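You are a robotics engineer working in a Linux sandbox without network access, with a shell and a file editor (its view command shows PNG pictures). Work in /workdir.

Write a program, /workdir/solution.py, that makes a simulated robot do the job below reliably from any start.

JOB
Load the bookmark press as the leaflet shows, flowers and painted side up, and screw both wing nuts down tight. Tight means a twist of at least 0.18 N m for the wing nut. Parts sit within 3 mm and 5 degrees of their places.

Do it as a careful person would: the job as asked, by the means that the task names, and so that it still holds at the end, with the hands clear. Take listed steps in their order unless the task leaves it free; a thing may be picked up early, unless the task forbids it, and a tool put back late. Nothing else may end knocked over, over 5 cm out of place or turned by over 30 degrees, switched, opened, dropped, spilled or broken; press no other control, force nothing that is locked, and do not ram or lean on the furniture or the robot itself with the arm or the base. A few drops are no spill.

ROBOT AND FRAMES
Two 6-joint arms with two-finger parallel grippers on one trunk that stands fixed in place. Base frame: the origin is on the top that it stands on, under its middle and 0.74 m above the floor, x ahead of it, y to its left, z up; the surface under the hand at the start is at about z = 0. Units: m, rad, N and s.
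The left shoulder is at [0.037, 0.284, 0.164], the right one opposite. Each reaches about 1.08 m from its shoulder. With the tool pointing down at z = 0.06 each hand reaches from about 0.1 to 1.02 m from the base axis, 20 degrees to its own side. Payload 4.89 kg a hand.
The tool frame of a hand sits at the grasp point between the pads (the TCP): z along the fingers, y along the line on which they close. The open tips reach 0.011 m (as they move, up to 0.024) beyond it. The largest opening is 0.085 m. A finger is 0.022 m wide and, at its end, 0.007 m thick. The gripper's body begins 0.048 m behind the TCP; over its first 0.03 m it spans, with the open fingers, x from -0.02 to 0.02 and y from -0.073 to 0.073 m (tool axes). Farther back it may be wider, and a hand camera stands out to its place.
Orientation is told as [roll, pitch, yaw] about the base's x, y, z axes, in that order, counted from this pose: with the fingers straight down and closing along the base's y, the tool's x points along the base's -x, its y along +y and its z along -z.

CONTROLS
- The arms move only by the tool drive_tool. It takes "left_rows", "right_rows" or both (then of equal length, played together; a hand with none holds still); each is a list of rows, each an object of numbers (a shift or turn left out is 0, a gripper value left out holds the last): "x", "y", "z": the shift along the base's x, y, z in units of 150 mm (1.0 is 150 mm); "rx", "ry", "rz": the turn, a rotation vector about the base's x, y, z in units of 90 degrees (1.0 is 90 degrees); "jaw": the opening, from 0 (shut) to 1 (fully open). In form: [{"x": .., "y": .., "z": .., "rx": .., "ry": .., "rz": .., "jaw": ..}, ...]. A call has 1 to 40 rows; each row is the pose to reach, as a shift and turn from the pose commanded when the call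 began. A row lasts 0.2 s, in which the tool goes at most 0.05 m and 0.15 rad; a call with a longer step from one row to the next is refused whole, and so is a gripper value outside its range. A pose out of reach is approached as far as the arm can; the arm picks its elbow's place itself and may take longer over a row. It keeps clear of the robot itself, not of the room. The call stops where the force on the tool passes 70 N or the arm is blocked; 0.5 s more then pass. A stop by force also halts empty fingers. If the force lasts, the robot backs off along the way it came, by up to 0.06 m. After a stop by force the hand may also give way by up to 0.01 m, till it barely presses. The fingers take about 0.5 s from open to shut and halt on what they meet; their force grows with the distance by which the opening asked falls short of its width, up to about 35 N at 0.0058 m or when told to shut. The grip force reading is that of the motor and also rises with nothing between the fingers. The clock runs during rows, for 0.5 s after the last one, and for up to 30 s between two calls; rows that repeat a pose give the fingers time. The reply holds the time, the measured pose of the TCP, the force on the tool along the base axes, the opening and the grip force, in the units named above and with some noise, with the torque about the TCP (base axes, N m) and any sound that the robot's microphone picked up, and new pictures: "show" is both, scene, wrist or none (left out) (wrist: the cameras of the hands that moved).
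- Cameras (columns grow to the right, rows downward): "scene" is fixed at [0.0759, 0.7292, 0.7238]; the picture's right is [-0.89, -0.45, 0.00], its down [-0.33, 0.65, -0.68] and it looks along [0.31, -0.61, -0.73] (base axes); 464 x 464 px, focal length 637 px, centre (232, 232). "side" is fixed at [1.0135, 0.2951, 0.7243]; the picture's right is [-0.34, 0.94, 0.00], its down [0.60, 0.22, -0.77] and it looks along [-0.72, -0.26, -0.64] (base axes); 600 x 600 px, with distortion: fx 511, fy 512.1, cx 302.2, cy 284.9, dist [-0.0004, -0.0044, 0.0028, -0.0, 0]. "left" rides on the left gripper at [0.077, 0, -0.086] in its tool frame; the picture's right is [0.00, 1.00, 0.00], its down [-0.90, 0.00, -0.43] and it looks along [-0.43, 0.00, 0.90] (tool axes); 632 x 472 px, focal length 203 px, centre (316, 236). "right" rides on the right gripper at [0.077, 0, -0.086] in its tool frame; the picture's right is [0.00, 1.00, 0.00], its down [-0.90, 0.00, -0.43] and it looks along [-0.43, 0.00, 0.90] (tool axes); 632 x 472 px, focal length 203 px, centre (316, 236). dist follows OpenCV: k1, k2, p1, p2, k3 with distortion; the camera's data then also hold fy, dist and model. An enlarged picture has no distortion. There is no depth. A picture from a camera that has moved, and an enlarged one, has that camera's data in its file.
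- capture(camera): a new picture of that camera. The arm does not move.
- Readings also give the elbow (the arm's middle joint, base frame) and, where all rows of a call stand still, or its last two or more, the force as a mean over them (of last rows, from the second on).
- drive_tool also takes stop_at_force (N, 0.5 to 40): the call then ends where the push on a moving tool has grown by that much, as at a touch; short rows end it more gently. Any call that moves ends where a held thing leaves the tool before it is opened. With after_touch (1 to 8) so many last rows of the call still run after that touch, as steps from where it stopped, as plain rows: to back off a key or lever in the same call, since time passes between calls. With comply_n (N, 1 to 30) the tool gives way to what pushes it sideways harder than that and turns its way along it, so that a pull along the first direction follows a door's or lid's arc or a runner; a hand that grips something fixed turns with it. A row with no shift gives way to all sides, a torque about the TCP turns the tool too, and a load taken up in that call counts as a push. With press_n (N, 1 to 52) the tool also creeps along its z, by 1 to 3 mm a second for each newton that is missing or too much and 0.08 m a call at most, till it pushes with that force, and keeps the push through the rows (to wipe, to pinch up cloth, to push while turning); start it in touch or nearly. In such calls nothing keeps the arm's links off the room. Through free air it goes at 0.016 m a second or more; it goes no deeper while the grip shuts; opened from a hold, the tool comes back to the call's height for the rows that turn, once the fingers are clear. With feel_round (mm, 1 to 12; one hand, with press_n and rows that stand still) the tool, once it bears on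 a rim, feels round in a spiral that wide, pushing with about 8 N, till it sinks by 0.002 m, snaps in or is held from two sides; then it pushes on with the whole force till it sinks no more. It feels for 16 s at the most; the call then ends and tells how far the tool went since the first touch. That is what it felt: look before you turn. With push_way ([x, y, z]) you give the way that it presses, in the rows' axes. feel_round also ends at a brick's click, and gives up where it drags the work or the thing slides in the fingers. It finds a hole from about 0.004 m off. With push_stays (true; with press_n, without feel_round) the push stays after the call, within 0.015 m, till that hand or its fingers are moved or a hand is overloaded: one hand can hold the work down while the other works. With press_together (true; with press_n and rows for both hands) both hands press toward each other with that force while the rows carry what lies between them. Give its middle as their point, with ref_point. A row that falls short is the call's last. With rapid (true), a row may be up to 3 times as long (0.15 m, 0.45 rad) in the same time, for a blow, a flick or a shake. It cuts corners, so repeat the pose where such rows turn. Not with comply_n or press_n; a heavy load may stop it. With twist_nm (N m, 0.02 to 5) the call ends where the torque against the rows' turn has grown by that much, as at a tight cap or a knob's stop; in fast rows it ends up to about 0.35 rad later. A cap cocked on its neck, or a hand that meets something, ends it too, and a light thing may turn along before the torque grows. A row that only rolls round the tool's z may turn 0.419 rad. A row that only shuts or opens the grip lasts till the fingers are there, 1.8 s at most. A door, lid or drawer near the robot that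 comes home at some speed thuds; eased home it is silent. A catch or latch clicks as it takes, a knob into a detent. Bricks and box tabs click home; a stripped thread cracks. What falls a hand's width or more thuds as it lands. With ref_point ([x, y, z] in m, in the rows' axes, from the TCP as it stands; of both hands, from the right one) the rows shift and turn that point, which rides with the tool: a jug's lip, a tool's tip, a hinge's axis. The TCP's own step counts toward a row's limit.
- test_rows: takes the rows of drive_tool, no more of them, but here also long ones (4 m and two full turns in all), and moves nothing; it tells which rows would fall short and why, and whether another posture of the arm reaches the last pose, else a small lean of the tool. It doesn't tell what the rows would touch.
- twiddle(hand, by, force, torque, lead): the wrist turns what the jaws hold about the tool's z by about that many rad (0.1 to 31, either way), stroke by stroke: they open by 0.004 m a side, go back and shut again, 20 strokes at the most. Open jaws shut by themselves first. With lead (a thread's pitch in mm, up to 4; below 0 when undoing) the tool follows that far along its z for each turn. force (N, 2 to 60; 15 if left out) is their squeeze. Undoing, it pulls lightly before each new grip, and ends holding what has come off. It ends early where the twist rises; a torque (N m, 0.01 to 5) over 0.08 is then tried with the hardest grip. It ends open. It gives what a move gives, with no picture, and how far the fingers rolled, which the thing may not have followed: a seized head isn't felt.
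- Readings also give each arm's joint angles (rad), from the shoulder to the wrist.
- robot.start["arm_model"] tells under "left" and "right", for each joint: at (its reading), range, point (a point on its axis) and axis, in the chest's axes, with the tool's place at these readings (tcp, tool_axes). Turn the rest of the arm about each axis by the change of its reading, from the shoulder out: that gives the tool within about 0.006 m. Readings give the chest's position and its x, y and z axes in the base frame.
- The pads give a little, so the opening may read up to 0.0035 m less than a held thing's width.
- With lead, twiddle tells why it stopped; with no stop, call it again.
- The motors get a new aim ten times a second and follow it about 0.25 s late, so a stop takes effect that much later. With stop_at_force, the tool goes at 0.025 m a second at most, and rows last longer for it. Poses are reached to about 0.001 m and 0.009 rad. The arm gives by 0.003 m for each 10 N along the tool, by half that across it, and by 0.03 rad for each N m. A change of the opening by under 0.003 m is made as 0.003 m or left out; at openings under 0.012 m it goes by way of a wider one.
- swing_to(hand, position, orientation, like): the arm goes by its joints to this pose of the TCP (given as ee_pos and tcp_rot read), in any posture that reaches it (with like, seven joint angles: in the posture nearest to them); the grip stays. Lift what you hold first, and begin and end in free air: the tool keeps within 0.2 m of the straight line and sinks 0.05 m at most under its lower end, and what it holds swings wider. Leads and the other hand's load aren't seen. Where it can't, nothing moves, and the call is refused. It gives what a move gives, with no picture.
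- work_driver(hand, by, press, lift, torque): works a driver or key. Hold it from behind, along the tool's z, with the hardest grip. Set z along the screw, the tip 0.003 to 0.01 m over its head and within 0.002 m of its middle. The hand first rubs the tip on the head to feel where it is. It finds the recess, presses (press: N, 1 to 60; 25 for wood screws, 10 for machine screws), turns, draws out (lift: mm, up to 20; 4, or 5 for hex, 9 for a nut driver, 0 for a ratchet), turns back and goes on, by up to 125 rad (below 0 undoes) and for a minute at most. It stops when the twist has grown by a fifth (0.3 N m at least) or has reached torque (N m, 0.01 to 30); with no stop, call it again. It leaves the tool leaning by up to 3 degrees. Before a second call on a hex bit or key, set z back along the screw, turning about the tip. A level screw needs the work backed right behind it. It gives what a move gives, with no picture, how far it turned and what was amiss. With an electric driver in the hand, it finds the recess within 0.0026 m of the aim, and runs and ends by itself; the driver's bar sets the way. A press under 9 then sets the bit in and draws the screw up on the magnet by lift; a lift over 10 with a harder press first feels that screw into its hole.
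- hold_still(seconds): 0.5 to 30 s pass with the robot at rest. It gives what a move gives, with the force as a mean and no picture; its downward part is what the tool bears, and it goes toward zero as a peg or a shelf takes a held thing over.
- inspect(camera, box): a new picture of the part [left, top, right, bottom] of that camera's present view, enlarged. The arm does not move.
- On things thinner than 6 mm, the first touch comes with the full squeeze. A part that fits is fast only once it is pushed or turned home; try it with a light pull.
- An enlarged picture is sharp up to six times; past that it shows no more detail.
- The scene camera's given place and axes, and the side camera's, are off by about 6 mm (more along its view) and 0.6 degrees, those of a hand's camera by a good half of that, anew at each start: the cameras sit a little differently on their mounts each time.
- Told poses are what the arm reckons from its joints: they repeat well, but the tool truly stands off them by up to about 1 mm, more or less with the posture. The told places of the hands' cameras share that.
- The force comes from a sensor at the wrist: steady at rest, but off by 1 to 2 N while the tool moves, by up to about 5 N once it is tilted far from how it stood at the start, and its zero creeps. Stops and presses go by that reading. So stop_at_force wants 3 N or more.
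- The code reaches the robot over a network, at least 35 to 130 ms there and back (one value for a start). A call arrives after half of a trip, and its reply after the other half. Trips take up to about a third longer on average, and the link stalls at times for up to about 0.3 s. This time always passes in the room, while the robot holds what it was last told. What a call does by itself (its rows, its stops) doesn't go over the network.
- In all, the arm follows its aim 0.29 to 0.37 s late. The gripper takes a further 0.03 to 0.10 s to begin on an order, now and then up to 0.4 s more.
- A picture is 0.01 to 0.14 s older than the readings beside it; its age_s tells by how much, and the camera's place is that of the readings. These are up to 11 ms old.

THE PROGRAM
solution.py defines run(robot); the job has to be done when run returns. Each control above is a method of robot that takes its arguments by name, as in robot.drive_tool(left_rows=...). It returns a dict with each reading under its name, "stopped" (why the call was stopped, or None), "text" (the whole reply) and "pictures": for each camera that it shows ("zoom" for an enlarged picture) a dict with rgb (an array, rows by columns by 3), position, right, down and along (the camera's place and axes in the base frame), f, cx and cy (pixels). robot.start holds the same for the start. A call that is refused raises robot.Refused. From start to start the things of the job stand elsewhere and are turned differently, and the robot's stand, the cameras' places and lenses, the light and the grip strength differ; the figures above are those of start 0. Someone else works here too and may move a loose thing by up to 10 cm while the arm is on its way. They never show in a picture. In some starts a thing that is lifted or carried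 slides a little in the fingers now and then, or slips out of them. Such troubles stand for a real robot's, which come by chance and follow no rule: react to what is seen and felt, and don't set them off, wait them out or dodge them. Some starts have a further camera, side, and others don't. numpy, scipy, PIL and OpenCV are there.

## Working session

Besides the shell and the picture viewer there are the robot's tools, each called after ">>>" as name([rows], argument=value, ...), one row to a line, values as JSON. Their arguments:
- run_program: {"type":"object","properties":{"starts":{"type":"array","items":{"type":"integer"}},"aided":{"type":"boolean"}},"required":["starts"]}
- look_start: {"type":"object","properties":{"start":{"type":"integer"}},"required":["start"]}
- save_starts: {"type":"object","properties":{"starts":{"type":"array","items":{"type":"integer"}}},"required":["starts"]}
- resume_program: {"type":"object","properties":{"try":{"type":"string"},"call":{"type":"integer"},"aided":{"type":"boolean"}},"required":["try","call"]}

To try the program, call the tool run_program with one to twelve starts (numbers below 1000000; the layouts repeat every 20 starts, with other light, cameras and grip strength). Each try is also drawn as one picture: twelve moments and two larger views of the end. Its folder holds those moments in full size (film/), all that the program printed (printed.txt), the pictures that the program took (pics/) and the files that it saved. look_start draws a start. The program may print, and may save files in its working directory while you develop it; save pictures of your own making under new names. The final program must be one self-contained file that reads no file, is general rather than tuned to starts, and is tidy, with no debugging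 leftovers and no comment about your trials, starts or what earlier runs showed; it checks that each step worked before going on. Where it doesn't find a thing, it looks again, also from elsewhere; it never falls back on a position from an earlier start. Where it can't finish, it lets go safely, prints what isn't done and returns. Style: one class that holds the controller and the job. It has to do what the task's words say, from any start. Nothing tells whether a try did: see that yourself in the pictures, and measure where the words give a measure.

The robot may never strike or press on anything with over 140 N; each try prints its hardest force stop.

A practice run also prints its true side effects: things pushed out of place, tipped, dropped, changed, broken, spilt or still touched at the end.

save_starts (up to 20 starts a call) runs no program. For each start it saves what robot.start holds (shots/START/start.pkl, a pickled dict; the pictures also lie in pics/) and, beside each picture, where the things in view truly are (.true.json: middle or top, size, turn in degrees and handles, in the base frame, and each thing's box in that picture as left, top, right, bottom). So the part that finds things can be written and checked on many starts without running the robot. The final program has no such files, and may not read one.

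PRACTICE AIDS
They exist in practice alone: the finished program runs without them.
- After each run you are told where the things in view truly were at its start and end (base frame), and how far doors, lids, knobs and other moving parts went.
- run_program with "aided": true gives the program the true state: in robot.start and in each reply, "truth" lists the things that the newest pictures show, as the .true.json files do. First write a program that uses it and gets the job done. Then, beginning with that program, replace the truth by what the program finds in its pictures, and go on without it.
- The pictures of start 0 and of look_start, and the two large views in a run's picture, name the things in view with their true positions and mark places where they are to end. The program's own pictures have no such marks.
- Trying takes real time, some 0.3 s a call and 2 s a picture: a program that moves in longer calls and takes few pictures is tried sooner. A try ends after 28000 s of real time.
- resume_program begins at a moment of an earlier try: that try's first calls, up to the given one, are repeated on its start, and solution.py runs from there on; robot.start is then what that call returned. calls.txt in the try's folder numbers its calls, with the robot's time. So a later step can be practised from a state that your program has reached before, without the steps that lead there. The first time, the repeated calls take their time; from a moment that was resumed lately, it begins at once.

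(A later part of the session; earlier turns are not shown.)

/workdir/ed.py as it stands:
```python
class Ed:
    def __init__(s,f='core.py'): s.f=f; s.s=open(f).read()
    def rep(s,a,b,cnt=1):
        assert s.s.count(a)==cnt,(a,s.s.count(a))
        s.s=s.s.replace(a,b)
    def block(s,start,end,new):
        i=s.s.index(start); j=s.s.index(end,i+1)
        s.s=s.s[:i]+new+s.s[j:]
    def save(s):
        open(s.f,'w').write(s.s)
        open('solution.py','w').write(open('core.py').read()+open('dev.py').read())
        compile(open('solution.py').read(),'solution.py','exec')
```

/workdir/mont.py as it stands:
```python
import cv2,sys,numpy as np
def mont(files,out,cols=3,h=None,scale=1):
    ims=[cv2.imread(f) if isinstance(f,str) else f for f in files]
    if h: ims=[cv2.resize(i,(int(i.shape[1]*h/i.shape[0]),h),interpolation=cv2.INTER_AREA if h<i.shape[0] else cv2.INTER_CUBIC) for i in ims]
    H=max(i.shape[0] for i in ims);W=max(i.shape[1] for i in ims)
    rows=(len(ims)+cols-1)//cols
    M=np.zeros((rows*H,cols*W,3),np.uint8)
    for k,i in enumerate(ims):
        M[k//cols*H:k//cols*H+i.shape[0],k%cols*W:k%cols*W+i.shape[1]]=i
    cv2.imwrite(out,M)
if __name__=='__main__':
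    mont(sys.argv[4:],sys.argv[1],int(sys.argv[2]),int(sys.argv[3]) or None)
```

```bash
cd /workdir; cat > e1.py <<'EOF'
from ed import Ed
e=Ed()
e.rep("itertools.product(range(0, 360, 15), (0, 16, 32)):","itertools.product(range(0, 360, 15), (0, 16, 32, 45, 58)):")
e.rep("grabs += [(lean - 200 * share, tool)]","grabs += [((lean / 10) ** 3 - 200 * share, tool)]")
e.save()
EOF
python3 e1.py; cp core.py solution.py; cp core.py v/core_083.py; awk 'length>120' solution.py; python3 -m pyflakes solution.py 2>/dev/null | head; grep -n "truth\|open(\|pickle" solution.py; sed -n '/def level_nut/,/def take_nut/p' solution.py; ls runs/081_start866
```

```text
    def level_nut(self, nut):
        """Press a nut that has rolled onto one wing down onto both, lest it spring out of a pinch. True if done."""
        if abs(nut[2, 2]) > 0.15 or not 0.15 < abs(nut[2, 0]) < 0.45:
            return False
        opening, place = 0.018, apply(nut, 0.015 * UP) * [1, 1, 0] + UP * (nut[2, 3] + 0.002)
        for hand, turn in itertools.product(self.hands_for(place), (-np.pi / 2, np.pi / 2)):
            tool = tool_at(place + UP * finger_reach(opening), heading(nut) + turn)
            tipped = shifted(tool, 0.005 * (nut[:3, 2] - UP))   # the wings swing outward as they sink
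            if room(apply(tipped, gripper_points(opening)), self.clutter()) < 0:
                continue
            path = self.plan(self.choose(hand, place), shifted(tool, 0.025 * UP), tool, tipped, opening=opening)
            if path:
                self.grip(hand, opening)
                self.go(hand, path)
                self.lower(hand, tool)
                self.lower(hand, tipped)
                self.rise(hand, TRAVEL_Z)
                return True
        return False

    def take_nut(self, nut):
calls.txt
film
film.png
log.txt
o000_find_slabs.jpg
o001_find_slabs.jpg
o002_find_slabs.jpg
o003_find_slabs.jpg
o004_find_slabs.jpg
o005_find_slabs.jpg
o006_find_slabs.jpg
o007_find_slabs.jpg
o008_find_slabs.jpg
o009_find_slabs.jpg
o010_find_slabs.jpg
o011_find_slabs.jpg
o012_find_slabs.jpg
o013_find_slabs.jpg
o014_find_slabs.jpg
o015_find_slabs.jpg
o016_find_slabs.jpg
o017_find_slabs.jpg
o018_find_slabs.jpg
o019_find_slabs.jpg
o020_find_slabs.jpg
o021_find_slabs.jpg
o022_find_slabs.jpg
o023_find_slabs.jpg
o024_find_slabs.jpg
o025_find_slabs.jpg
o026_find_slabs.jpg
o027_find_slabs.jpg
o028_find_slabs.jpg
o029_find_slabs.jpg
o030_find_slabs.jpg
o031_find_slabs.jpg
o032_find_slabs.jpg
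o033_find_slabs.jpg
o034_find_slabs.jpg
o035_find_slabs.jpg
o036_find_slabs.jpg
o037_find_slabs.jpg
o038_find_slabs.jpg
o039_find_slabs.jpg
o040_find_slabs.jpg
o041_find_slabs.jpg
o042_find_slabs.jpg
o043_find_slabs.jpg
o044_find_slabs.jpg
o045_find_slabs.jpg
o046_find_slabs.jpg
o047_find_slabs.jpg
o048_find_slabs.jpg
o049_find_slabs.jpg
o050_find_slabs.jpg
o051_find_slabs.jpg
o052_find_slabs.jpg
o053_find_slabs.jpg
o054_find_slabs.jpg
o055_find_slabs.jpg
o056_find_slabs.jpg
o057_find_slabs.jpg
o058_find_slabs.jpg
o059_find_slabs.jpg
o060_find_slabs.jpg
o061_find_slabs.jpg
o062_find_slabs.jpg
o063_find_slabs.jpg
o064_find_slabs.jpg
o065_find_slabs.jpg
o066_find_slabs.jpg
o067_find_slabs.jpg
o068_find_slabs.jpg
o069_find_slabs.jpg
o070_find_slabs.jpg
o071_find_slabs.jpg
o072_find_slabs.jpg
o073_find_slabs.jpg
o074_find_slabs.jpg
o075_find_slabs.jpg
o076_find_slabs.jpg
o077_find_slabs.jpg
o078_find_slabs.jpg
o079_find_slabs.jpg
o080_find_slabs.jpg
o081_find_slabs.jpg
o082_find_slabs.jpg
o083_find_slabs.jpg
o084_find_slabs.jpg
o085_find_slabs.jpg
o086_find_slabs.jpg
o087_find_slabs.jpg
o088_find_slabs.jpg
o089_find_slabs.jpg
o090_find_slabs.jpg
o091_find_slabs.jpg
o092_find_slabs.jpg
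o093_find_slabs.jpg
o094_find_slabs.jpg
o095_find_slabs.jpg
o096_find_slabs.jpg
o097_find_slabs.jpg
o098_find_slabs.jpg
o099_find_slabs.jpg
o100_find_slabs.jpg
o101_find_slabs.jpg
o102_find_slabs.jpg
o103_find_slabs.jpg
o104_find_slabs.jpg
o105_find_slabs.jpg
o106_find_slabs.jpg
o107_find_slabs.jpg
o108_find_slabs.jpg
o109_find_slabs.jpg
o110_find_slabs.jpg
o111_find_slabs.jpg
o112_find_slabs.jpg
o113_find_slabs.jpg
o114_find_slabs.jpg
o115_find_slabs.jpg
o116_find_slabs.jpg
o117_find_slabs.jpg
o118_find_slabs.jpg
o119_find_slabs.jpg
o120_find_slabs.jpg
o121_find_slabs.jpg
o122_find_slabs.jpg
o123_find_slabs.jpg
o124_find_slabs.jpg
o125_find_slabs.jpg
o126_find_slabs.jpg
o127_find_slabs.jpg
o128_find_slabs.jpg
o129_find_slabs.jpg
o130_find_slabs.jpg
o131_find_slabs.jpg
o132_find_slabs.jpg
o133_find_slabs.jpg
o134_find_slabs.jpg
o135_find_slabs.jpg
o136_see_held_sheet.jpg
o137_see_held_sheet.jpg
o138_see_bolt.jpg
o139_see_bolt.jpg
o140_see_held_sheet.jpg
o141_see_held_sheet.jpg
o142_see_bolt.jpg
o143_see_bolt.jpg
o144_see_bolt.jpg
o145_find_slabs.jpg
o146_find_slabs.jpg
o147_see_held_sheet.jpg
o148_see_held_sheet.jpg
o149_see_bolt.jpg
o150_see_bolt.jpg
o151_see_held_sheet.jpg
o152_see_held_sheet.jpg
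o153_see_bolt.jpg
o154_see_bolt.jpg
o155_see_bolt.jpg
o156_find_slabs.jpg
o157_find_slabs.jpg
o158_find_slabs.jpg
o159_find_slabs.jpg
o160_find_slabs.jpg
o161_find_slabs.jpg
o162_find_slabs.jpg
o163_find_slabs.jpg
o164_find_slabs.jpg
o165_find_slabs.jpg
o166_find_slabs.jpg
o167_find_slabs.jpg
o168_see_held_sheet.jpg
o169_see_held_sheet.jpg
o170_see_bolt.jpg
o171_see_bolt.jpg
o172_see_held_sheet.jpg
o173_see_held_sheet.jpg
o174_see_bolt.jpg
o175_see_bolt.jpg
o176_see_bolt.jpg
o177_find_slabs.jpg
o178_find_slabs.jpg
o179_see_held_sheet.jpg
o180_see_held_sheet.jpg
o181_see_bolt.jpg
o182_see_bolt.jpg
o183_see_held_sheet.jpg
o184_see_held_sheet.jpg
o185_see_bolt.jpg
o186_see_bolt.jpg
o187_see_bolt.jpg
o188_find_slabs.jpg
o189_find_slabs.jpg
o190_find_slabs.jpg
o191_find_slabs.jpg
o192_find_slabs.jpg
o193_find_slabs.jpg
o194_find_slabs.jpg
o195_find_slabs.jpg
o196_find_slabs.jpg
o197_find_slabs.jpg
o198_find_slabs.jpg
o199_find_slabs.jpg
o200_find_slabs.jpg
o201_see_held_sheet.jpg
o202_see_held_sheet.jpg
o203_see_bolt.jpg
o204_see_bolt.jpg
o205_see_held_sheet.jpg
o206_see_held_sheet.jpg
o207_see_bolt.jpg
o208_see_bolt.jpg
o209_see_bolt.jpg
o210_find_slabs.jpg
o211_find_slabs.jpg
o212_see_held_sheet.jpg
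o213_see_held_sheet.jpg
o214_see_bolt.jpg
o215_see_bolt.jpg
o216_see_held_sheet.jpg
o217_see_held_sheet.jpg
o218_see_held_sheet.jpg
o219_see_held_sheet.jpg
o220_see_bolt.jpg
o221_see_bolt.jpg
o222_see_held_sheet.jpg
o223_see_held_sheet.jpg
o224_see_bolt.jpg
o225_see_bolt.jpg
o226_see_bolt.jpg
o227_best_nut.jpg
o228_best_nut.jpg
o229_best_nut.jpg
o230_best_nut.jpg
o231_see_held_nut.jpg
o232_best_nut.jpg
o233_best_nut.jpg
o234_best_nut.jpg
o235_best_nut.jpg
o236_see_held_nut.jpg
o237_best_nut.jpg
o238_best_nut.jpg
o239_best_nut.jpg
o240_best_nut.jpg
o241_see_held_nut.jpg
o242_best_nut.jpg
o243_best_nut.jpg
o244_best_nut.jpg
o245_best_nut.jpg
o246_see_held_nut.jpg
o247_best_nut.jpg
o248_best_nut.jpg
o249_best_nut.jpg
o250_best_nut.jpg
o251_best_nut.jpg
o252_best_nut.jpg
o253_best_nut.jpg
o254_best_nut.jpg
o255_best_nut.jpg
o256_see_held_nut.jpg
o257_best_nut.jpg
o258_best_nut.jpg
o259_best_nut.jpg
o260_best_nut.jpg
o261_best_nut.jpg
o262_best_nut.jpg
o263_best_nut.jpg
o264_see_held_nut.jpg
o265_best_nut.jpg
o266_best_nut.jpg
o267_best_nut.jpg
o268_best_nut.jpg
o269_see_held_nut.jpg
o270_best_nut.jpg
o271_best_nut.jpg
o272_best_nut.jpg
o273_best_nut.jpg
o274_see_held_nut.jpg
o275_best_nut.jpg
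o276_best_nut.jpg
o277_best_nut.jpg
o278_best_nut.jpg
o279_best_nut.jpg
o280_best_nut.jpg
o281_see_held_nut.jpg
o282_best_nut.jpg
o283_best_nut.jpg
o284_best_nut.jpg
o285_best_nut.jpg
o286_see_held_nut.jpg
o287_best_nut.jpg
o288_best_nut.jpg
o289_best_nut.jpg
o290_best_nut.jpg
o291_see_held_nut.jpg
o292_best_nut.jpg
o293_best_nut.jpg
o294_best_nut.jpg
o295_best_nut.jpg
o296_see_held_nut.jpg
o297_best_nut.jpg
o298_best_nut.jpg
o299_best_nut.jpg
o300_best_nut.jpg
o301_see_held_nut.jpg
o302_best_nut.jpg
o303_best_nut.jpg
o304_best_nut.jpg
o305_best_nut.jpg
o306_see_held_nut.jpg
o307_best_nut.jpg
o308_best_nut.jpg
o309_best_nut.jpg
o310_best_nut.jpg
o311_see_held_nut.jpg
o312_best_nut.jpg
o313_best_nut.jpg
o314_best_nut.jpg
o315_best_nut.jpg
o316_see_held_nut.jpg
o317_best_nut.jpg
o318_see_held_nut.jpg
o319_see_bolt.jpg
o320_best_nut.jpg
o321_best_nut.jpg
o322_best_nut.jpg
o323_best_nut.jpg
o324_best_nut.jpg
o325_best_nut.jpg
o326_best_nut.jpg
o327_best_nut.jpg
o328_best_nut.jpg
o329_best_nut.jpg
o330_see_held_nut.jpg
o331_best_nut.jpg
o332_best_nut.jpg
o333_best_nut.jpg
o334_best_nut.jpg
o335_best_nut.jpg
o336_best_nut.jpg
o337_best_nut.jpg
o338_see_held_nut.jpg
o339_best_nut.jpg
o340_best_nut.jpg
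o341_best_nut.jpg
o342_best_nut.jpg
o343_see_held_nut.jpg
o344_best_nut.jpg
o345_best_nut.jpg
o346_best_nut.jpg
o347_best_nut.jpg
o348_see_held_nut.jpg
o349_best_nut.jpg
o350_best_nut.jpg
o351_best_nut.jpg
o352_best_nut.jpg
o353_see_held_nut.jpg
o354_best_nut.jpg
o355_best_nut.jpg
o356_best_nut.jpg
o357_best_nut.jpg
o358_see_held_nut.jpg
o359_best_nut.jpg
o360_best_nut.jpg
o361_best_nut.jpg
o362_best_nut.jpg
o363_see_held_nut.jpg
o364_best_nut.jpg
o365_best_nut.jpg
o366_best_nut.jpg
o367_best_nut.jpg
o368_see_held_nut.jpg
o369_best_nut.jpg
o370_best_nut.jpg
o371_best_nut.jpg
o372_best_nut.jpg
o373_see_held_nut.jpg
o374_best_nut.jpg
o375_best_nut.jpg
o376_best_nut.jpg
o377_best_nut.jpg
o378_best_nut.jpg
o379_best_nut.jpg
o380_see_held_nut.jpg
o381_best_nut.jpg
o382_best_nut.jpg
o383_best_nut.jpg
o384_best_nut.jpg
o385_see_held_nut.jpg
o386_best_nut.jpg
o387_best_nut.jpg
o388_best_nut.jpg
o389_best_nut.jpg
o390_see_held_nut.jpg
o391_best_nut.jpg
o392_best_nut.jpg
o393_best_nut.jpg
o394_best_nut.jpg
o395_see_held_nut.jpg
o396_best_nut.jpg
o397_best_nut.jpg
o398_best_nut.jpg
o399_best_nut.jpg
o400_see_held_nut.jpg
o401_best_nut.jpg
o402_best_nut.jpg
o403_best_nut.jpg
o404_best_nut.jpg
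o405_Xsee_held_nut.jpg
o406_best_nut.jpg
o407_best_nut.jpg
o408_best_nut.jpg
o409_best_nut.jpg
o410_see_held_nut.jpg
o411_best_nut.jpg
o412_best_nut.jpg
o413_best_nut.jpg
o414_best_nut.jpg
o415_see_held_nut.jpg
o416_best_nut.jpg
o417_best_nut.jpg
o418_best_nut.jpg
o419_best_nut.jpg
o420_see_held_nut.jpg
o421_best_nut.jpg
o422_best_nut.jpg
o423_best_nut.jpg
o424_best_nut.jpg
o425_best_nut.jpg
o426_best_nut.jpg
o427_Xsee_held_nut.jpg
o428_best_nut.jpg
o429_best_nut.jpg
o430_best_nut.jpg
o431_best_nut.jpg
o432_best_nut.jpg
o433_best_nut.jpg
o434_best_nut.jpg
o435_best_nut.jpg
o436_best_nut.jpg
o437_best_nut.jpg
o438_best_nut.jpg
o439_best_nut.jpg
o440_best_nut.jpg
o441_best_nut.jpg
o442_best_nut.jpg
o443_best_nut.jpg
o444_best_nut.jpg
o445_Xsee_held_nut.jpg
o446_best_nut.jpg
o447_best_nut.jpg
o448_best_nut.jpg
o449_best_nut.jpg
o450_see_held_nut.jpg
o451_best_nut.jpg
o452_best_nut.jpg
o453_best_nut.jpg
o454_best_nut.jpg
o455_see_held_nut.jpg
o456_best_nut.jpg
o457_best_nut.jpg
o458_best_nut.jpg
o459_best_nut.jpg
o460_see_held_nut.jpg
o461_best_nut.jpg
o462_see_held_nut.jpg
o463_see_bolt.jpg
o464_best_nut.jpg
o465_best_nut.jpg
pics
printed.txt
solution.py
tests.txt
```

>>> run_program(starts=[910,911,912,913,914,915,916,917,918,919])

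```text
start 910: the program ran to its end; ended at 1074 s after 780 calls; force stops 0; side effects: none; picture: runs/083_start910/film.png
truly, at the start (base frame, m): bookmark press base middle [0.354, 0.027, 0.031], turned -56.0 degrees; corrugated card middle [0.316, 0.258, 0.021], turned -11.0 degrees; pansy blotter middle [0.383, -0.304, 0.022], turned 3.0 degrees; corrugated card middle [0.378, -0.22, 0.021], turned 3.0 degrees; daisy blotter middle [0.349, 0.423, 0.022], turned -11.0 degrees; corrugated card middle [0.333, 0.34, 0.021], turned -11.0 degrees; painted press board middle [0.373, -0.136, 0.025], turned 3.0 degrees; wing nut middle [0.266, 0.159, 0.007], turned -109.0 degrees; wing nut middle [0.164, -0.162, 0.007], turned 48.0 degrees; bookmark press leaflet middle [0.612, 0.075, 0.133], turned -89.0 degrees; blotter rest board middle [0.345, -0.222, 0.01], turned -87.0 degrees; brush washer plug middle [0.824, 0.2, 0.06], turned 90.0 degrees; pencil sharpener crank middle [0.937, -0.21, 0.119], turned to -0.0 degrees (shut 0.0, open 360.0); lantern base middle [0.632, -0.36, -0.163], turned -90.0 degrees
truly, at the end (base frame, m): bookmark press base middle [0.356, 0.028, 0.031], turned -57.0 degrees; corrugated card middle [0.356, 0.027, 0.031], turned -57.0 degrees; pansy blotter middle [0.355, 0.028, 0.026], turned -58.0 degrees; corrugated card middle [0.355, 0.027, 0.022], turned -57.0 degrees; daisy blotter middle [0.355, 0.027, 0.035], turned -57.0 degrees; corrugated card middle [0.355, 0.028, 0.04], turned -57.0 degrees; painted press board middle [0.355, 0.028, 0.048], turned -57.0 degrees; wing nut middle [0.313, 0.093, 0.063], turned -48.0 degrees; wing nut middle [0.398, -0.038, 0.063], turned -53.0 degrees
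truly, parts that move: pencil sharpener crank turns from 0 (shut) to 360 (open) degrees: -0 at the start, -0 to -0 on the way, -0 at the end
The press is loaded and both wing nuts are tight.

start 911: the program ran to its end; ended at 1322 s after 910 calls; force stops 0; side effects: none; picture: runs/083_start911/film.png
truly, at the start (base frame, m): bookmark press base middle [0.329, -0.005, 0.031], turned -142.0 degrees; corrugated card middle [0.328, 0.192, 0.021], turned -2.0 degrees; pansy blotter middle [0.376, -0.353, 0.022], turned 11.0 degrees; corrugated card middle [0.36, -0.27, 0.021], turned 11.0 degrees; daisy blotter middle [0.335, 0.36, 0.022], turned -2.0 degrees; corrugated card middle [0.332, 0.276, 0.021], turned -2.0 degrees; painted press board middle [0.345, -0.188, 0.025], turned 11.0 degrees; wing nut middle [0.461, 0.115, 0.007], turned -151.0 degrees; wing nut middle [0.231, -0.36, 0.016], turned 126.0 degrees; bookmark press leaflet middle [0.607, 0.0, 0.133], turned -90.0 degrees; bud vase middle [0.85, -0.05, 0.067], turned 0.0 degrees; brush washer cord middle [0.863, 0.145, 0.009]; pencil sharpener crank middle [0.937, -0.26, 0.119], turned to -0.0 degrees (shut 0.0, open 360.0); paint tube middle [0.94, -0.06, 0.064], turned 90.0 degrees; brush washer bowl middle [0.96, 0.152, 0.083], turned 90.0 degrees; paint tube middle [0.94, -0.12, 0.064], turned 80.0 degrees
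truly, at the end (base frame, m): bookmark press base middle [0.331, -0.004, 0.031], turned -144.0 degrees; corrugated card middle [0.331, -0.004, 0.031], turned 36.0 degrees; pansy blotter middle [0.33, -0.004, 0.026], turned 36.0 degrees; corrugated card middle [0.33, -0.004, 0.022], turned 36.0 degrees; daisy blotter middle [0.331, -0.004, 0.035], turned 36.0 degrees; corrugated card middle [0.33, -0.004, 0.04], turned 36.0 degrees; painted press board middle [0.331, -0.003, 0.048], turned 36.0 degrees; wing nut middle [0.394, 0.042, 0.063], turned 131.0 degrees; wing nut middle [0.268, -0.05, 0.063], turned 128.0 degrees
truly, parts that move: pencil sharpener crank turns from 0 (shut) to 360 (open) degrees: -0 at the start, -0 to -0 on the way, -0 at the end
The press is loaded and both wing nuts are tight.

start 912: the program ran to its end; ended at 1236 s after 855 calls; force stops 0; side effects: none; picture: runs/083_start912/film.png
truly, at the start (base frame, m): bookmark press base middle [0.363, 0.03, 0.031], turned -86.0 degrees; corrugated card middle [0.347, 0.244, 0.021], turned 12.0 degrees; pansy blotter middle [0.388, -0.319, 0.022], turned 0.0 degrees; corrugated card middle [0.388, -0.235, 0.021], turned 0.0 degrees; daisy blotter middle [0.312, 0.409, 0.022], turned 12.0 degrees; corrugated card middle [0.329, 0.327, 0.021], turned 12.0 degrees; painted press board middle [0.388, -0.151, 0.025], turned 0.0 degrees; wing nut middle [0.256, 0.118, 0.007], turned 113.0 degrees; wing nut middle [0.194, -0.157, 0.007], turned 83.0 degrees; bookmark press leaflet middle [0.609, 0.078, 0.133], turned -89.0 degrees; card rest board middle [0.297, 0.32, 0.01], turned -78.0 degrees; blotter rest board middle [0.355, -0.235, 0.01], turned -90.0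 degrees; brush washer cord middle [0.863, 0.195, 0.009]; bud vase middle [0.85, 0.0, 0.067], turned 0.0 degrees
truly, at the end (base frame, m): bookmark press base middle [0.365, 0.03, 0.031], turned -87.0 degrees; corrugated card middle [0.366, 0.031, 0.04], turned -87.0 degrees; pansy blotter middle [0.365, 0.031, 0.026], turned -87.0 degrees; corrugated card middle [0.365, 0.031, 0.022], turned -87.0 degrees; daisy blotter middle [0.365, 0.03, 0.035], turned -87.0 degrees; corrugated card middle [0.365, 0.03, 0.031], turned -87.0 degrees; painted press board middle [0.365, 0.031, 0.048], turned -87.0 degrees; wing nut middle [0.361, 0.108, 0.063], turned -43.0 degrees; wing nut middle [0.37, -0.048, 0.063], turned -46.0 degrees
The press is loaded and both wing nuts are tight.

start 913: the program ran to its end; ended at 1178 s after 837 calls; force stops 0; side effects: none; picture: runs/083_start913/film.png
truly, at the start (base frame, m): bookmark press base middle [0.332, 0.079, 0.031], turned -82.0 degrees; corrugated card middle [0.376, 0.26, 0.021], turned -1.0 degrees; pansy blotter middle [0.363, -0.317, 0.022], turned 20.0 degrees; corrugated card middle [0.334, -0.238, 0.021], turned 20.0 degrees; daisy blotter middle [0.378, 0.428, 0.022], turned -1.0 degrees; corrugated card middle [0.377, 0.344, 0.021], turned -1.0 degrees; painted press board middle [0.306, -0.159, 0.025], turned 20.0 degrees; wing nut middle [0.172, 0.196, 0.007], turned 88.0 degrees; wing nut middle [0.239, -0.349, 0.016], turned 21.0 degrees; bookmark press leaflet middle [0.611, 0.044, 0.133], turned -90.0 degrees; pencil sharpener crank middle [0.937, -0.21, 0.119], turned to -0.0 degrees (shut 0.0, open 360.0); brush washer plug middle [0.824, 0.2, 0.06], turned 90.0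 degrees; card rest board middle [0.344, 0.344, 0.01], turned -91.0 degrees; bud vase middle [0.85, 0.0, 0.067], turned 0.0 degrees; paint tube middle [0.94, -0.07, 0.064], turned 80.0 degrees; brush washer cord middle [0.863, 0.195, 0.009]
truly, at the end (base frame, m): bookmark press base middle [0.333, 0.077, 0.031], turned -83.0 degrees; corrugated card middle [0.333, 0.077, 0.031], turned -83.0 degrees; pansy blotter middle [0.333, 0.077, 0.026], turned -83.0 degrees; corrugated card middle [0.333, 0.077, 0.022], turned -84.0 degrees; daisy blotter middle [0.332, 0.077, 0.035], turned -84.0 degrees; corrugated card middle [0.332, 0.077, 0.04], turned -84.0 degrees; painted press board middle [0.333, 0.077, 0.048], turned -84.0 degrees; wing nut middle [0.324, 0.154, 0.063], turned -46.0 degrees; wing nut middle [0.342, -0.001, 0.063], turned -48.0 degrees; card rest board middle [0.344, 0.344, 0.01], turned -91.0 degrees
truly, parts that move: pencil sharpener crank turns from 0 (shut) to 360 (open) degrees: -0 at the start, -0 to -0 on the way, -0 at the end
The press is loaded and both wing nuts are tight.

start 914: the program ran to its end; ended at 1035 s after 775 calls; force stops 0; side effects: none; picture: runs/083_start914/film.png
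truly, at the start (base frame, m): bookmark press base middle [0.275, -0.003, 0.031], turned 23.0 degrees; corrugated card middle [0.323, 0.201, 0.021], turned -4.0 degrees; pansy blotter middle [0.329, -0.387, 0.022], turned 5.0 degrees; corrugated card middle [0.321, -0.304, 0.021], turned 5.0 degrees; daisy blotter middle [0.335, 0.369, 0.022], turned -4.0 degrees; corrugated card middle [0.329, 0.285, 0.021], turned -4.0 degrees; painted press board middle [0.314, -0.22, 0.025], turned 5.0 degrees; wing nut middle [0.195, 0.397, 0.016], turned 29.0 degrees; wing nut middle [0.119, -0.14, 0.007], turned 66.0 degrees; bookmark press leaflet middle [0.565, -0.002, 0.133], turned -92.0 degrees; brush washer plug middle [0.774, 0.15, 0.06], turned 90.0 degrees; brush washer cord middle [0.813, 0.145, 0.009]; bud vase middle [0.8, -0.05, 0.067], turned 0.0 degrees; card rest board middle [0.296, 0.287, 0.01], turned -94.0 degrees; brush washer bowl middle [0.91, 0.152, 0.083], turned 90.0 degrees; pencil sharpener crank middle [0.887, -0.26, 0.119], turned to -0.0 degrees (shut 0.0, open 360.0)
truly, at the end (base frame, m): bookmark press base middle [0.275, -0.002, 0.031], turned 21.0 degrees; corrugated card middle [0.275, -0.002, 0.031], turned 21.0 degrees; pansy blotter middle [0.275, -0.002, 0.026], turned 21.0 degrees; corrugated card middle [0.275, -0.002, 0.022], turned 21.0 degrees; daisy blotter middle [0.275, -0.002, 0.035], turned 21.0 degrees; corrugated card middle [0.275, -0.002, 0.04], turned 21.0 degrees; painted press board middle [0.275, -0.002, 0.048], turned 21.0 degrees; wing nut middle [0.348, 0.026, 0.063], turned 128.0 degrees; wing nut middle [0.203, -0.03, 0.063], turned -44.0 degrees
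truly, parts that move: pencil sharpener crank turns from 0 (shut) to 360 (open) degrees: -0 at the start, -0 to -0 on the way, -0 at the end; pencil sharpener shavings tray slides from 0 (shut) to 55 (open) mm: 0 at the start, 0 to 0 on the way, 0 at the end
The press is loaded and both wing nuts are tight.

start 915: the program ran to its end; ended at 1552 s after 1112 calls; force stops 0; side effects: none; picture: runs/083_start915/film.png
truly, at the start (base frame, m): bookmark press base middle [0.273, 0.019, 0.031], turned 37.0 degrees; corrugated card middle [0.371, 0.247, 0.021], turned 2.0 degrees; pansy blotter middle [0.368, -0.319, 0.022], turned 4.0 degrees; corrugated card middle [0.362, -0.235, 0.021], turned 4.0 degrees; daisy blotter middle [0.365, 0.415, 0.022], turned 2.0 degrees; corrugated card middle [0.368, 0.331, 0.021], turned 2.0 degrees; painted press board middle [0.357, -0.152, 0.025], turned 4.0 degrees; wing nut middle [0.423, 0.473, 0.007], turned -22.0 degrees; wing nut middle [0.213, -0.34, 0.016], turned -10.0 degrees; bookmark press leaflet middle [0.597, 0.019, 0.133], turned -91.0 degrees; brush washer plug middle [0.824, 0.2, 0.06], turned 90.0 degrees; bud vase middle [0.85, 0.0, 0.067], turned 0.0 degrees; blotter rest board middle [0.329, -0.238, 0.01], turned -86.0 degrees; card rest board middle [0.335, 0.33, 0.01], turned -88.0 degrees; pencil sharpener crank middle [0.937, -0.21, 0.119], turned to -0.0 degrees (shut 0.0, open 360.0)
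truly, at the end (base frame, m): bookmark press base middle [0.272, 0.018, 0.031], turned 36.0 degrees; corrugated card middle [0.272, 0.018, 0.031], turned 36.0 degrees; pansy blotter middle [0.272, 0.018, 0.026], turned 36.0 degrees; corrugated card middle [0.272, 0.018, 0.022], turned 36.0 degrees; daisy blotter middle [0.273, 0.018, 0.035], turned 36.0 degrees; corrugated card middle [0.272, 0.018, 0.04], turned 36.0 degrees; painted press board middle [0.272, 0.018, 0.048], turned 36.0 degrees; wing nut middle [0.335, 0.064, 0.063], turned -45.0 degrees; wing nut middle [0.209, -0.028, 0.063], turned 133.0 degrees; card rest board middle [0.335, 0.33, 0.01], turned -88.0 degrees
truly, parts that move: pencil sharpener crank turns from 0 (shut) to 360 (open) degrees: -0 at the start, -0 to -0 on the way, -0 at the end
The press is loaded and both wing nuts are tight.

start 916: the program ran to its end; ended at 2625 s after 2189 calls; force stops 0; side effects: none; picture: runs/083_start916/film.png
truly, at the start (base frame, m): bookmark press base middle [0.294, 0.111, 0.031], turned 143.0 degrees; corrugated card middle [0.305, 0.299, 0.021], turned -4.0 degrees; pansy blotter middle [0.324, -0.263, 0.022], turned 14.0 degrees; corrugated card middle [0.305, -0.181, 0.021], turned 14.0 degrees; daisy blotter middle [0.318, 0.467, 0.022], turned -4.0 degrees; corrugated card middle [0.311, 0.383, 0.021], turned -4.0 degrees; painted press board middle [0.285, -0.1, 0.025], turned 14.0 degrees; wing nut middle [0.168, 0.342, 0.016], turned -74.0 degrees; wing nut middle [0.111, -0.112, 0.016], turned -52.0 degrees; brush washer plug middle [0.774, 0.25, 0.06], turned 90.0 degrees; paint palette middle [0.85, 0.48, 0.006], turned 12.0 degrees; bookmark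 press leaflet middle [0.567, 0.098, 0.133], turned -91.0 degrees; brush washer cord middle [0.813, 0.245, 0.009]; brush washer bowl middle [0.91, 0.252, 0.083], turned 90.0 degrees; brush washer scrub mat middle [0.91, 0.25, 0.057], turned to -0.0 degrees (shut 0.0, open 360.0); paint mixer cup middle [0.9, 0.7, 0.093], slid to -0.0 (shut 0.0, open 0.004)
truly, at the end (base frame, m): bookmark press base middle [0.294, 0.109, 0.031], turned 143.0 degrees; corrugated card middle [0.293, 0.109, 0.04], turned -37.0 degrees; pansy blotter middle [0.293, 0.11, 0.026], turned -37.0 degrees; corrugated card middle [0.293, 0.11, 0.022], turned -38.0 degrees; daisy blotter middle [0.293, 0.109, 0.035], turned -37.0 degrees; corrugated card middle [0.294, 0.109, 0.031], turned -38.0 degrees; painted press board middle [0.293, 0.11, 0.048], turned -38.0 degrees; wing nut middle [0.232, 0.157, 0.063], turned 136.0 degrees; wing nut middle [0.045, -0.043, 0.009], turned 140.0 degrees
truly, parts that move: brush washer scrub mat turns from 0 (shut) to 360 (open) degrees: -0 at the start, -0 to -0 on the way, -0 at the end; paint mixer cup slides from 0 (shut) to 4 (open) mm: -0 at the start, -0 to -0 on the way, -0 at the end; pencil sharpener crank turns from 0 (shut) to 360 (open) degrees: -0 at the start, -0 to -0 on the way, -0 at the end
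Stopped: no loose wing nut was found.
Not done: screw a wing nut tight.

start 917: the program ran to its end; ended at 1124 s after 849 calls; force stops 0; side effects: none; picture: runs/083_start917/film.png
truly, at the start (base frame, m): bookmark press base middle [0.355, 0.067, 0.031], turned -75.0 degrees; corrugated card middle [0.349, 0.272, 0.021], turned 3.0 degrees; pansy blotter middle [0.323, -0.308, 0.022], turned -4.0 degrees; corrugated card middle [0.329, -0.224, 0.021], turned -4.0 degrees; daisy blotter middle [0.34, 0.44, 0.022], turned 3.0 degrees; corrugated card middle [0.345, 0.356, 0.021], turned 3.0 degrees; painted press board middle [0.335, -0.14, 0.025], turned -4.0 degrees; wing nut middle [0.246, 0.078, 0.007], turned 12.0 degrees; wing nut middle [0.164, -0.041, 0.007], turned 6.0 degrees; bookmark press leaflet middle [0.609, 0.025, 0.133], turned -91.0 degrees; blotter rest board middle [0.296, -0.222, 0.01], turned -94.0 degrees; card rest board middle [0.312, 0.354, 0.01], turned -87.0 degrees; pencil sharpener crank middle [0.937, -0.21, 0.119], turned to -0.0 degrees (shut 0.0, open 360.0); bud vase middle [0.85, 0.0, 0.067], turned 0.0 degrees
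truly, at the end (base frame, m): bookmark press base middle [0.356, 0.066, 0.031], turned -77.0 degrees; corrugated card middle [0.356, 0.066, 0.04], turned -77.0 degrees; pansy blotter middle [0.356, 0.066, 0.026], turned -76.0 degrees; corrugated card middle [0.356, 0.067, 0.022], turned -76.0 degrees; daisy blotter middle [0.356, 0.066, 0.035], turned -77.0 degrees; corrugated card middle [0.357, 0.066, 0.031], turned -77.0 degrees; painted press board middle [0.357, 0.066, 0.048], turned -77.0 degrees; wing nut middle [0.374, -0.01, 0.063], turned -51.0 degrees; wing nut middle [0.338, 0.142, 0.063], turned -54.0 degrees
truly, parts that move: pencil sharpener crank turns from 0 (shut) to 360 (open) degrees: -0 at the start, -0 to -0 on the way, -0 at the end
The press is loaded and both wing nuts are tight.

start 918: the program ran to its end; ended at 728 s after 477 calls; force stops 0; side effects: none; picture: runs/083_start918/film.png
truly, at the start (base frame, m): bookmark press base middle [0.317, 0.001, 0.031], turned 125.0 degrees; corrugated card middle [0.309, 0.182, 0.021], turned 5.0 degrees; pansy blotter middle [0.338, -0.369, 0.022], turned 0.0 degrees; corrugated card middle [0.338, -0.285, 0.021], turned 0.0 degrees; daisy blotter middle [0.293, 0.349, 0.022], turned 5.0 degrees; corrugated card middle [0.301, 0.265, 0.021], turned 5.0 degrees; painted press board middle [0.338, -0.201, 0.025], turned 0.0 degrees; wing nut middle [0.115, -0.17, 0.007], turned 121.0 degrees; bookmark press leaflet middle [0.565, -0.04, 0.133], turned -91.0 degrees; brush washer plug middle [0.774, 0.15, 0.06], turned 90.0 degrees; bud vase middle [0.8, -0.05, 0.067], turned 0.0 degrees; brush washer cord middle [0.813, 0.145, 0.009]; brush washer bowl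 middle [0.91, 0.152, 0.083], turned 90.0 degrees; brush washer scrub mat middle [0.91, 0.15, 0.057], turned to -0.0 degrees (shut 0.0, open 360.0); blotter rest board middle [0.305, -0.285, 0.01], turned -90.0 degrees; pencil sharpener crank middle [0.887, -0.26, 0.119], turned to -0.0 degrees (shut 0.0, open 360.0)
truly, at the end (base frame, m): bookmark press base middle [0.317, 0.002, 0.031], turned 125.0 degrees; corrugated card middle [0.318, 0.001, 0.031], turned -55.0 degrees; pansy blotter middle [0.317, 0.002, 0.026], turned -55.0 degrees; corrugated card middle [0.318, 0.002, 0.022], turned -55.0 degrees; daisy blotter middle [0.318, 0.001, 0.035], turned -55.0 degrees; corrugated card middle [0.386, 0.056, 0.002], turned -56.0 degrees; painted press board middle [0.338, -0.201, 0.025], turned 0.0 degrees; wing nut middle [0.12, 0.19, 0.007], turned 161.0 degrees; wing nut middle [0.115, -0.17, 0.007], turned 121.0 degrees
truly, parts that move: brush washer scrub mat turns from 0 (shut) to 360 (open) degrees: -0 at the start, -0 to -0 on the way, -0 at the end; pencil sharpener crank turns from 0 (shut) to 360 (open) degrees: -0 at the start, -0 to -0 on the way, -0 at the end; pencil sharpener shavings tray slides from 0 (shut) to 55 (open) mm: 0 at the start, 0 to 0 on the way, 0 at the end
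Stopped: the fingers found no room beside the card.
Not done: lay the card, lay the painted board, screw a wing nut tight, screw a wing nut tight.

start 919: the program ran to its end; ended at 1029 s after 737 calls; force stops 0; side effects: none; picture: runs/083_start919/film.png
truly, at the start (base frame, m): bookmark press base middle [0.339, -0.045, 0.031], turned -64.0 degrees; corrugated card middle [0.374, 0.168, 0.021], turned 1.0 degrees; pansy blotter middle [0.384, -0.43, 0.022], turned -1.0 degrees; corrugated card middle [0.385, -0.346, 0.021], turned -1.0 degrees; daisy blotter middle [0.372, 0.336, 0.022], turned 1.0 degrees; corrugated card middle [0.373, 0.252, 0.021], turned 1.0 degrees; painted press board middle [0.386, -0.262, 0.025], turned -1.0 degrees; wing nut middle [0.181, 0.081, 0.007], turned 163.0 degrees; wing nut middle [0.374, -0.514, 0.007], turned 86.0 degrees; bookmark press leaflet middle [0.609, -0.011, 0.133], turned -91.0 degrees; blotter rest board middle [0.352, -0.346, 0.01], turned -91.0 degrees; card rest board middle [0.34, 0.252, 0.01], turned -89.0 degrees
truly, at the end (base frame, m): bookmark press base middle [0.341, -0.045, 0.031], turned -64.0 degrees; corrugated card middle [0.341, -0.045, 0.031], turned -65.0 degrees; pansy blotter middle [0.341, -0.045, 0.026], turned -65.0 degrees; corrugated card middle [0.341, -0.045, 0.022], turned -64.0 degrees; daisy blotter middle [0.342, -0.045, 0.035], turned -64.0 degrees; corrugated card middle [0.342, -0.045, 0.04], turned -64.0 degrees; painted press board middle [0.341, -0.044, 0.048], turned -64.0 degrees; wing nut middle [0.307, 0.026, 0.063], turned -46.0 degrees; wing nut middle [0.375, -0.115, 0.063], turned -49.0 degrees; blotter rest board middle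 [0.352, -0.346, 0.01], turned -91.0 degrees
The press is loaded and both wing nuts are tight.
```

```bash
cd /workdir; cat tl.py; awk 'NR>215 && NR<330' runs/083_start918/calls.txt | cut -c1-150 | grep -v test_rows | head -120
```

```text
import sys,glob,json,cv2,numpy as np,re
from mont import mont
run,t0,t1=sys.argv[1],float(sys.argv[2]),float(sys.argv[3]); kind=sys.argv[4] if len(sys.argv)>4 else 'zoom'
h=int(sys.argv[5]) if len(sys.argv)>5 else 110
calls=[l.split() for l in open(f'runs/{run}/calls.txt')]
pc=[(int(c[0]),float(c[1]),c[3]) for c in calls if c[3] in('capture','inspect')]
fs=sorted([f for f in glob.glob(f'runs/{run}/pics/*.png') if '/000_' not in f],key=lambda f:int(f.split('/')[-1].split('_')[0]))
print(len(pc),len(fs))
tiles=[]
for (n,t,k),f in zip(pc,fs):
    if t0<=t<=t1 and (kind=='all' or (kind=='zoom')==('zoom' in f)):
        c=json.load(open(f[:-4]+'.json')); im=cv2.imread(f); im=cv2.resize(im,(h*4//3,h),interpolation=cv2.INTER_AREA)
        cv2.putText(im,f'{t:.0f} #{n}',(2,12),0,0.42,(0,0,255),1); cv2.putText(im,'%.2f %.2f %.2f'%tuple(c['position']),(2,h-4),0,0.36,(0,255,255),1); tiles.append(im)
print(len(tiles)); mont(tiles,'tl.png',1480//(h*4//3))
216 289.5 s drive_tool
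217 289.6 s capture
218 289.7 s inspect
219 289.8 s inspect
220 289.9 s inspect
221 290.1 s inspect
223 294.0 s drive_tool
224 294.1 s capture
225 294.2 s inspect
226 294.4 s inspect
227 295.6 s drive_tool
228 296.7 s drive_tool
229 297.9 s drive_tool
230 299.1 s drive_tool
231 302.4 s drive_tool
232 304.8 s drive_tool
233 304.9 s capture
234 305.1 s inspect
235 306.5 s drive_tool
237 308.4 s drive_tool
238 308.5 s capture
239 308.6 s inspect
240 308.8 s inspect
241 310.4 s drive_tool
243 313.3 s drive_tool
244 313.4 s capture
246 317.5 s drive_tool
247 317.6 s capture
249 319.7 s drive_tool
250 322.4 s drive_tool
251 322.6 s capture
252 323.8 s drive_tool
253 324.9 s drive_tool
254 326.2 s drive_tool
255 327.3 s drive_tool
256 331.7 s drive_tool
257 332.9 s drive_tool
258 334.4 s drive_tool
259 336.0 s drive_tool
261 338.7 s drive_tool
262 338.8 s capture
263 339.0 s inspect
264 339.3 s inspect
265 339.4 s inspect
266 339.6 s inspect
268 343.0 s drive_tool
269 344.3 s drive_tool
270 345.5 s drive_tool
271 346.7 s drive_tool
273 348.4 s drive_tool
274 348.5 s capture
275 349.9 s drive_tool
277 351.6 s drive_tool
278 351.7 s capture
280 355.8 s drive_tool
281 355.9 s capture
283 376.0 s drive_tool
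284 380.4 s drive_tool
285 384.2 s drive_tool
286 385.4 s drive_tool
287 389.3 s drive_tool
288 390.9 s drive_tool
289 392.3 s drive_tool
290 393.4 s drive_tool
291 394.6 s drive_tool
292 395.9 s drive_tool
294 397.8 s drive_tool
295 397.9 s capture
297 402.1 s drive_tool
298 402.2 s capture
300 424.5 s drive_tool
301 426.7 s drive_tool
302 430.4 s drive_tool
303 433.8 s drive_tool
304 435.3 s drive_tool
305 436.7 s drive_tool
306 437.9 s drive_tool
307 439.0 s drive_tool
308 440.6 s drive_tool
310 442.5 s drive_tool
311 442.7 s capture
313 446.8 s drive_tool
314 446.9 s capture
316 451.9 s drive_tool
318 454.2 s drive_tool
319 458.3 s drive_tool
320 461.8 s drive_tool
321 464.4 s drive_tool
322 465.9 s drive_tool
323 467.1 s drive_tool
324 468.4 s drive_tool
325 469.6 s drive_tool
327 473.5 s drive_tool
328 474.7 s drive_tool
```

View /workdir/runs/083_start918/film.png

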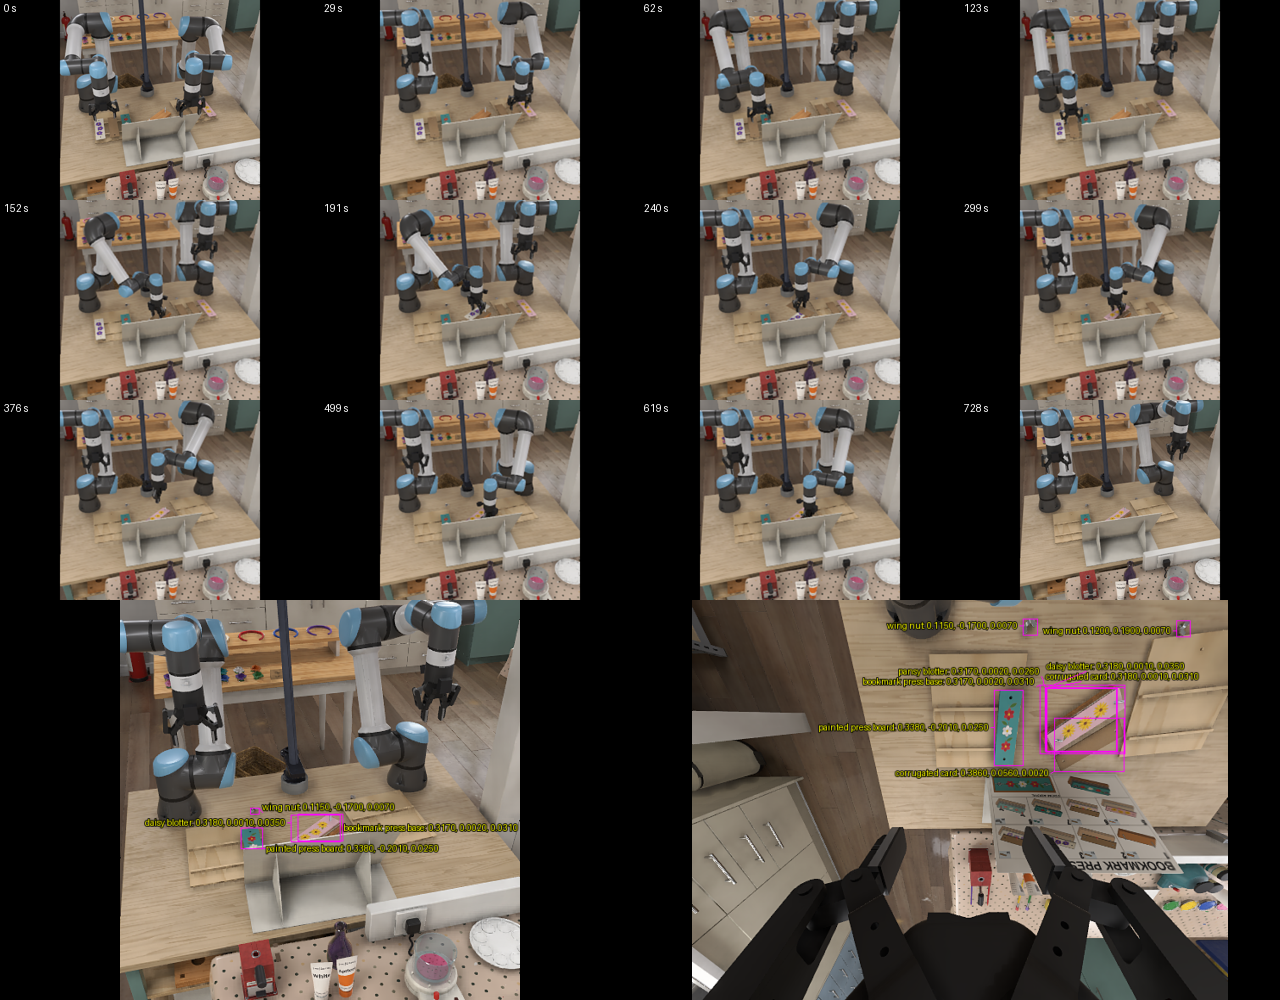

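```bash
cd /workdir; python3 tl.py 083_start918 335 730 cap 185; cp tl.png tl_918.png; python3 tl.py 083_start916 440 1300 zoom 92; cp tl.png tl_916.png; awk '$2>440' runs/083_start918/calls.txt | awk '{printf "%s:%s:%s ", $1,$2,substr($4,1,1)}' | cut -c1-2200
```

```text
111 111
24
697 697
67
308:440.6:d 309:440.7:t 310:442.5:d 311:442.7:c 312:442.8:t 313:446.8:d 314:446.9:c 315:448.5:t 316:451.9:d 317:452.6:t 318:454.2:d 319:458.3:d 320:461.8:d 321:464.4:d 322:465.9:d 323:467.1:d 324:468.4:d 325:469.6:d 326:469.8:t 327:473.5:d 328:474.7:d 329:474.8:t 330:478.0:d 331:478.1:c 332:478.2:t 333:482.2:d 334:482.3:c 335:483.8:t 336:487.0:d 337:487.6:t 338:489.4:d 339:493.2:d 340:496.9:d 341:499.4:d 342:501.0:d 343:502.6:d 344:503.7:d 345:504.9:d 346:506.4:d 347:506.6:t 348:508.3:d 349:508.4:c 350:508.6:t 351:512.5:d 352:512.6:c 353:514.4:t 354:517.5:d 355:518.3:t 356:519.8:d 357:523.6:d 358:527.4:d 359:530.0:d 360:531.5:d 361:532.9:d 362:534.0:d 363:535.2:d 364:536.5:d 365:536.7:t 366:538.4:d 367:538.5:c 368:538.7:t 369:542.6:d 370:542.7:c 371:544.5:t 372:547.7:d 373:548.5:t 374:550.0:d 375:553.8:d 376:557.1:d 377:559.7:d 378:561.2:d 379:562.6:d 380:563.8:d 381:564.9:d 382:566.5:d 383:566.6:t 384:568.3:d 385:568.5:c 386:568.6:t 387:572.5:d 388:572.6:c 389:574.4:t 390:577.6:d 391:578.4:t 392:579.7:d 393:583.9:d 394:587.4:d 395:590.0:d 396:591.5:d 397:592.7:d 398:594.0:d 399:595.2:d 400:595.3:t 401:599.1:d 402:600.2:d 403:600.5:t 404:603.7:d 405:603.8:c 406:603.9:t 407:607.9:d 408:608.0:c 409:609.8:t 410:613.0:d 411:613.6:t 412:615.2:d 413:619.0:d 414:622.7:d 415:625.2:d 416:626.8:d 417:628.1:d 418:629.4:d 419:630.5:d 420:632.1:d 421:632.2:t 422:634.0:d 423:634.1:c 424:634.3:t 425:638.5:d 426:638.6:c 427:640.4:t 428:643.5:d 429:644.4:t 430:645.9:d 431:649.7:d 432:653.0:d 433:655.6:d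 434:657.1:d 435:658.5:d 436:659.7:d 437:660.9:d 438:662.5:d 439:662.6:t 440:664.4:d 441:664.5:c 442:664.6:t 443:668.6:d 444:668.7:c 445:670.8:t 446:673.9:d 447:674.8:t 448:676.1:d 449:680.3:d 450:683.6:d 451:686.2:d 452:687.7:d 453:688.9:d 454:690.2:d 455:691.4:d 456:693.0:d 457:693.1:t 458:694.8:d 459:695.0:c 460:695.1:t 461:699.0:d 462:699.2:c 463:700.3:t 464:703.8:d 465:705.2:t 466:707.0:d 467:710.7:d 468:714.3:d 469:716.9:d 470:718.5:d 471:719.8:d 472:721.0:d 473:722.1:d 474:723.3:d 475:723.5:t 476:726.8:d 477:728.0:d 
```

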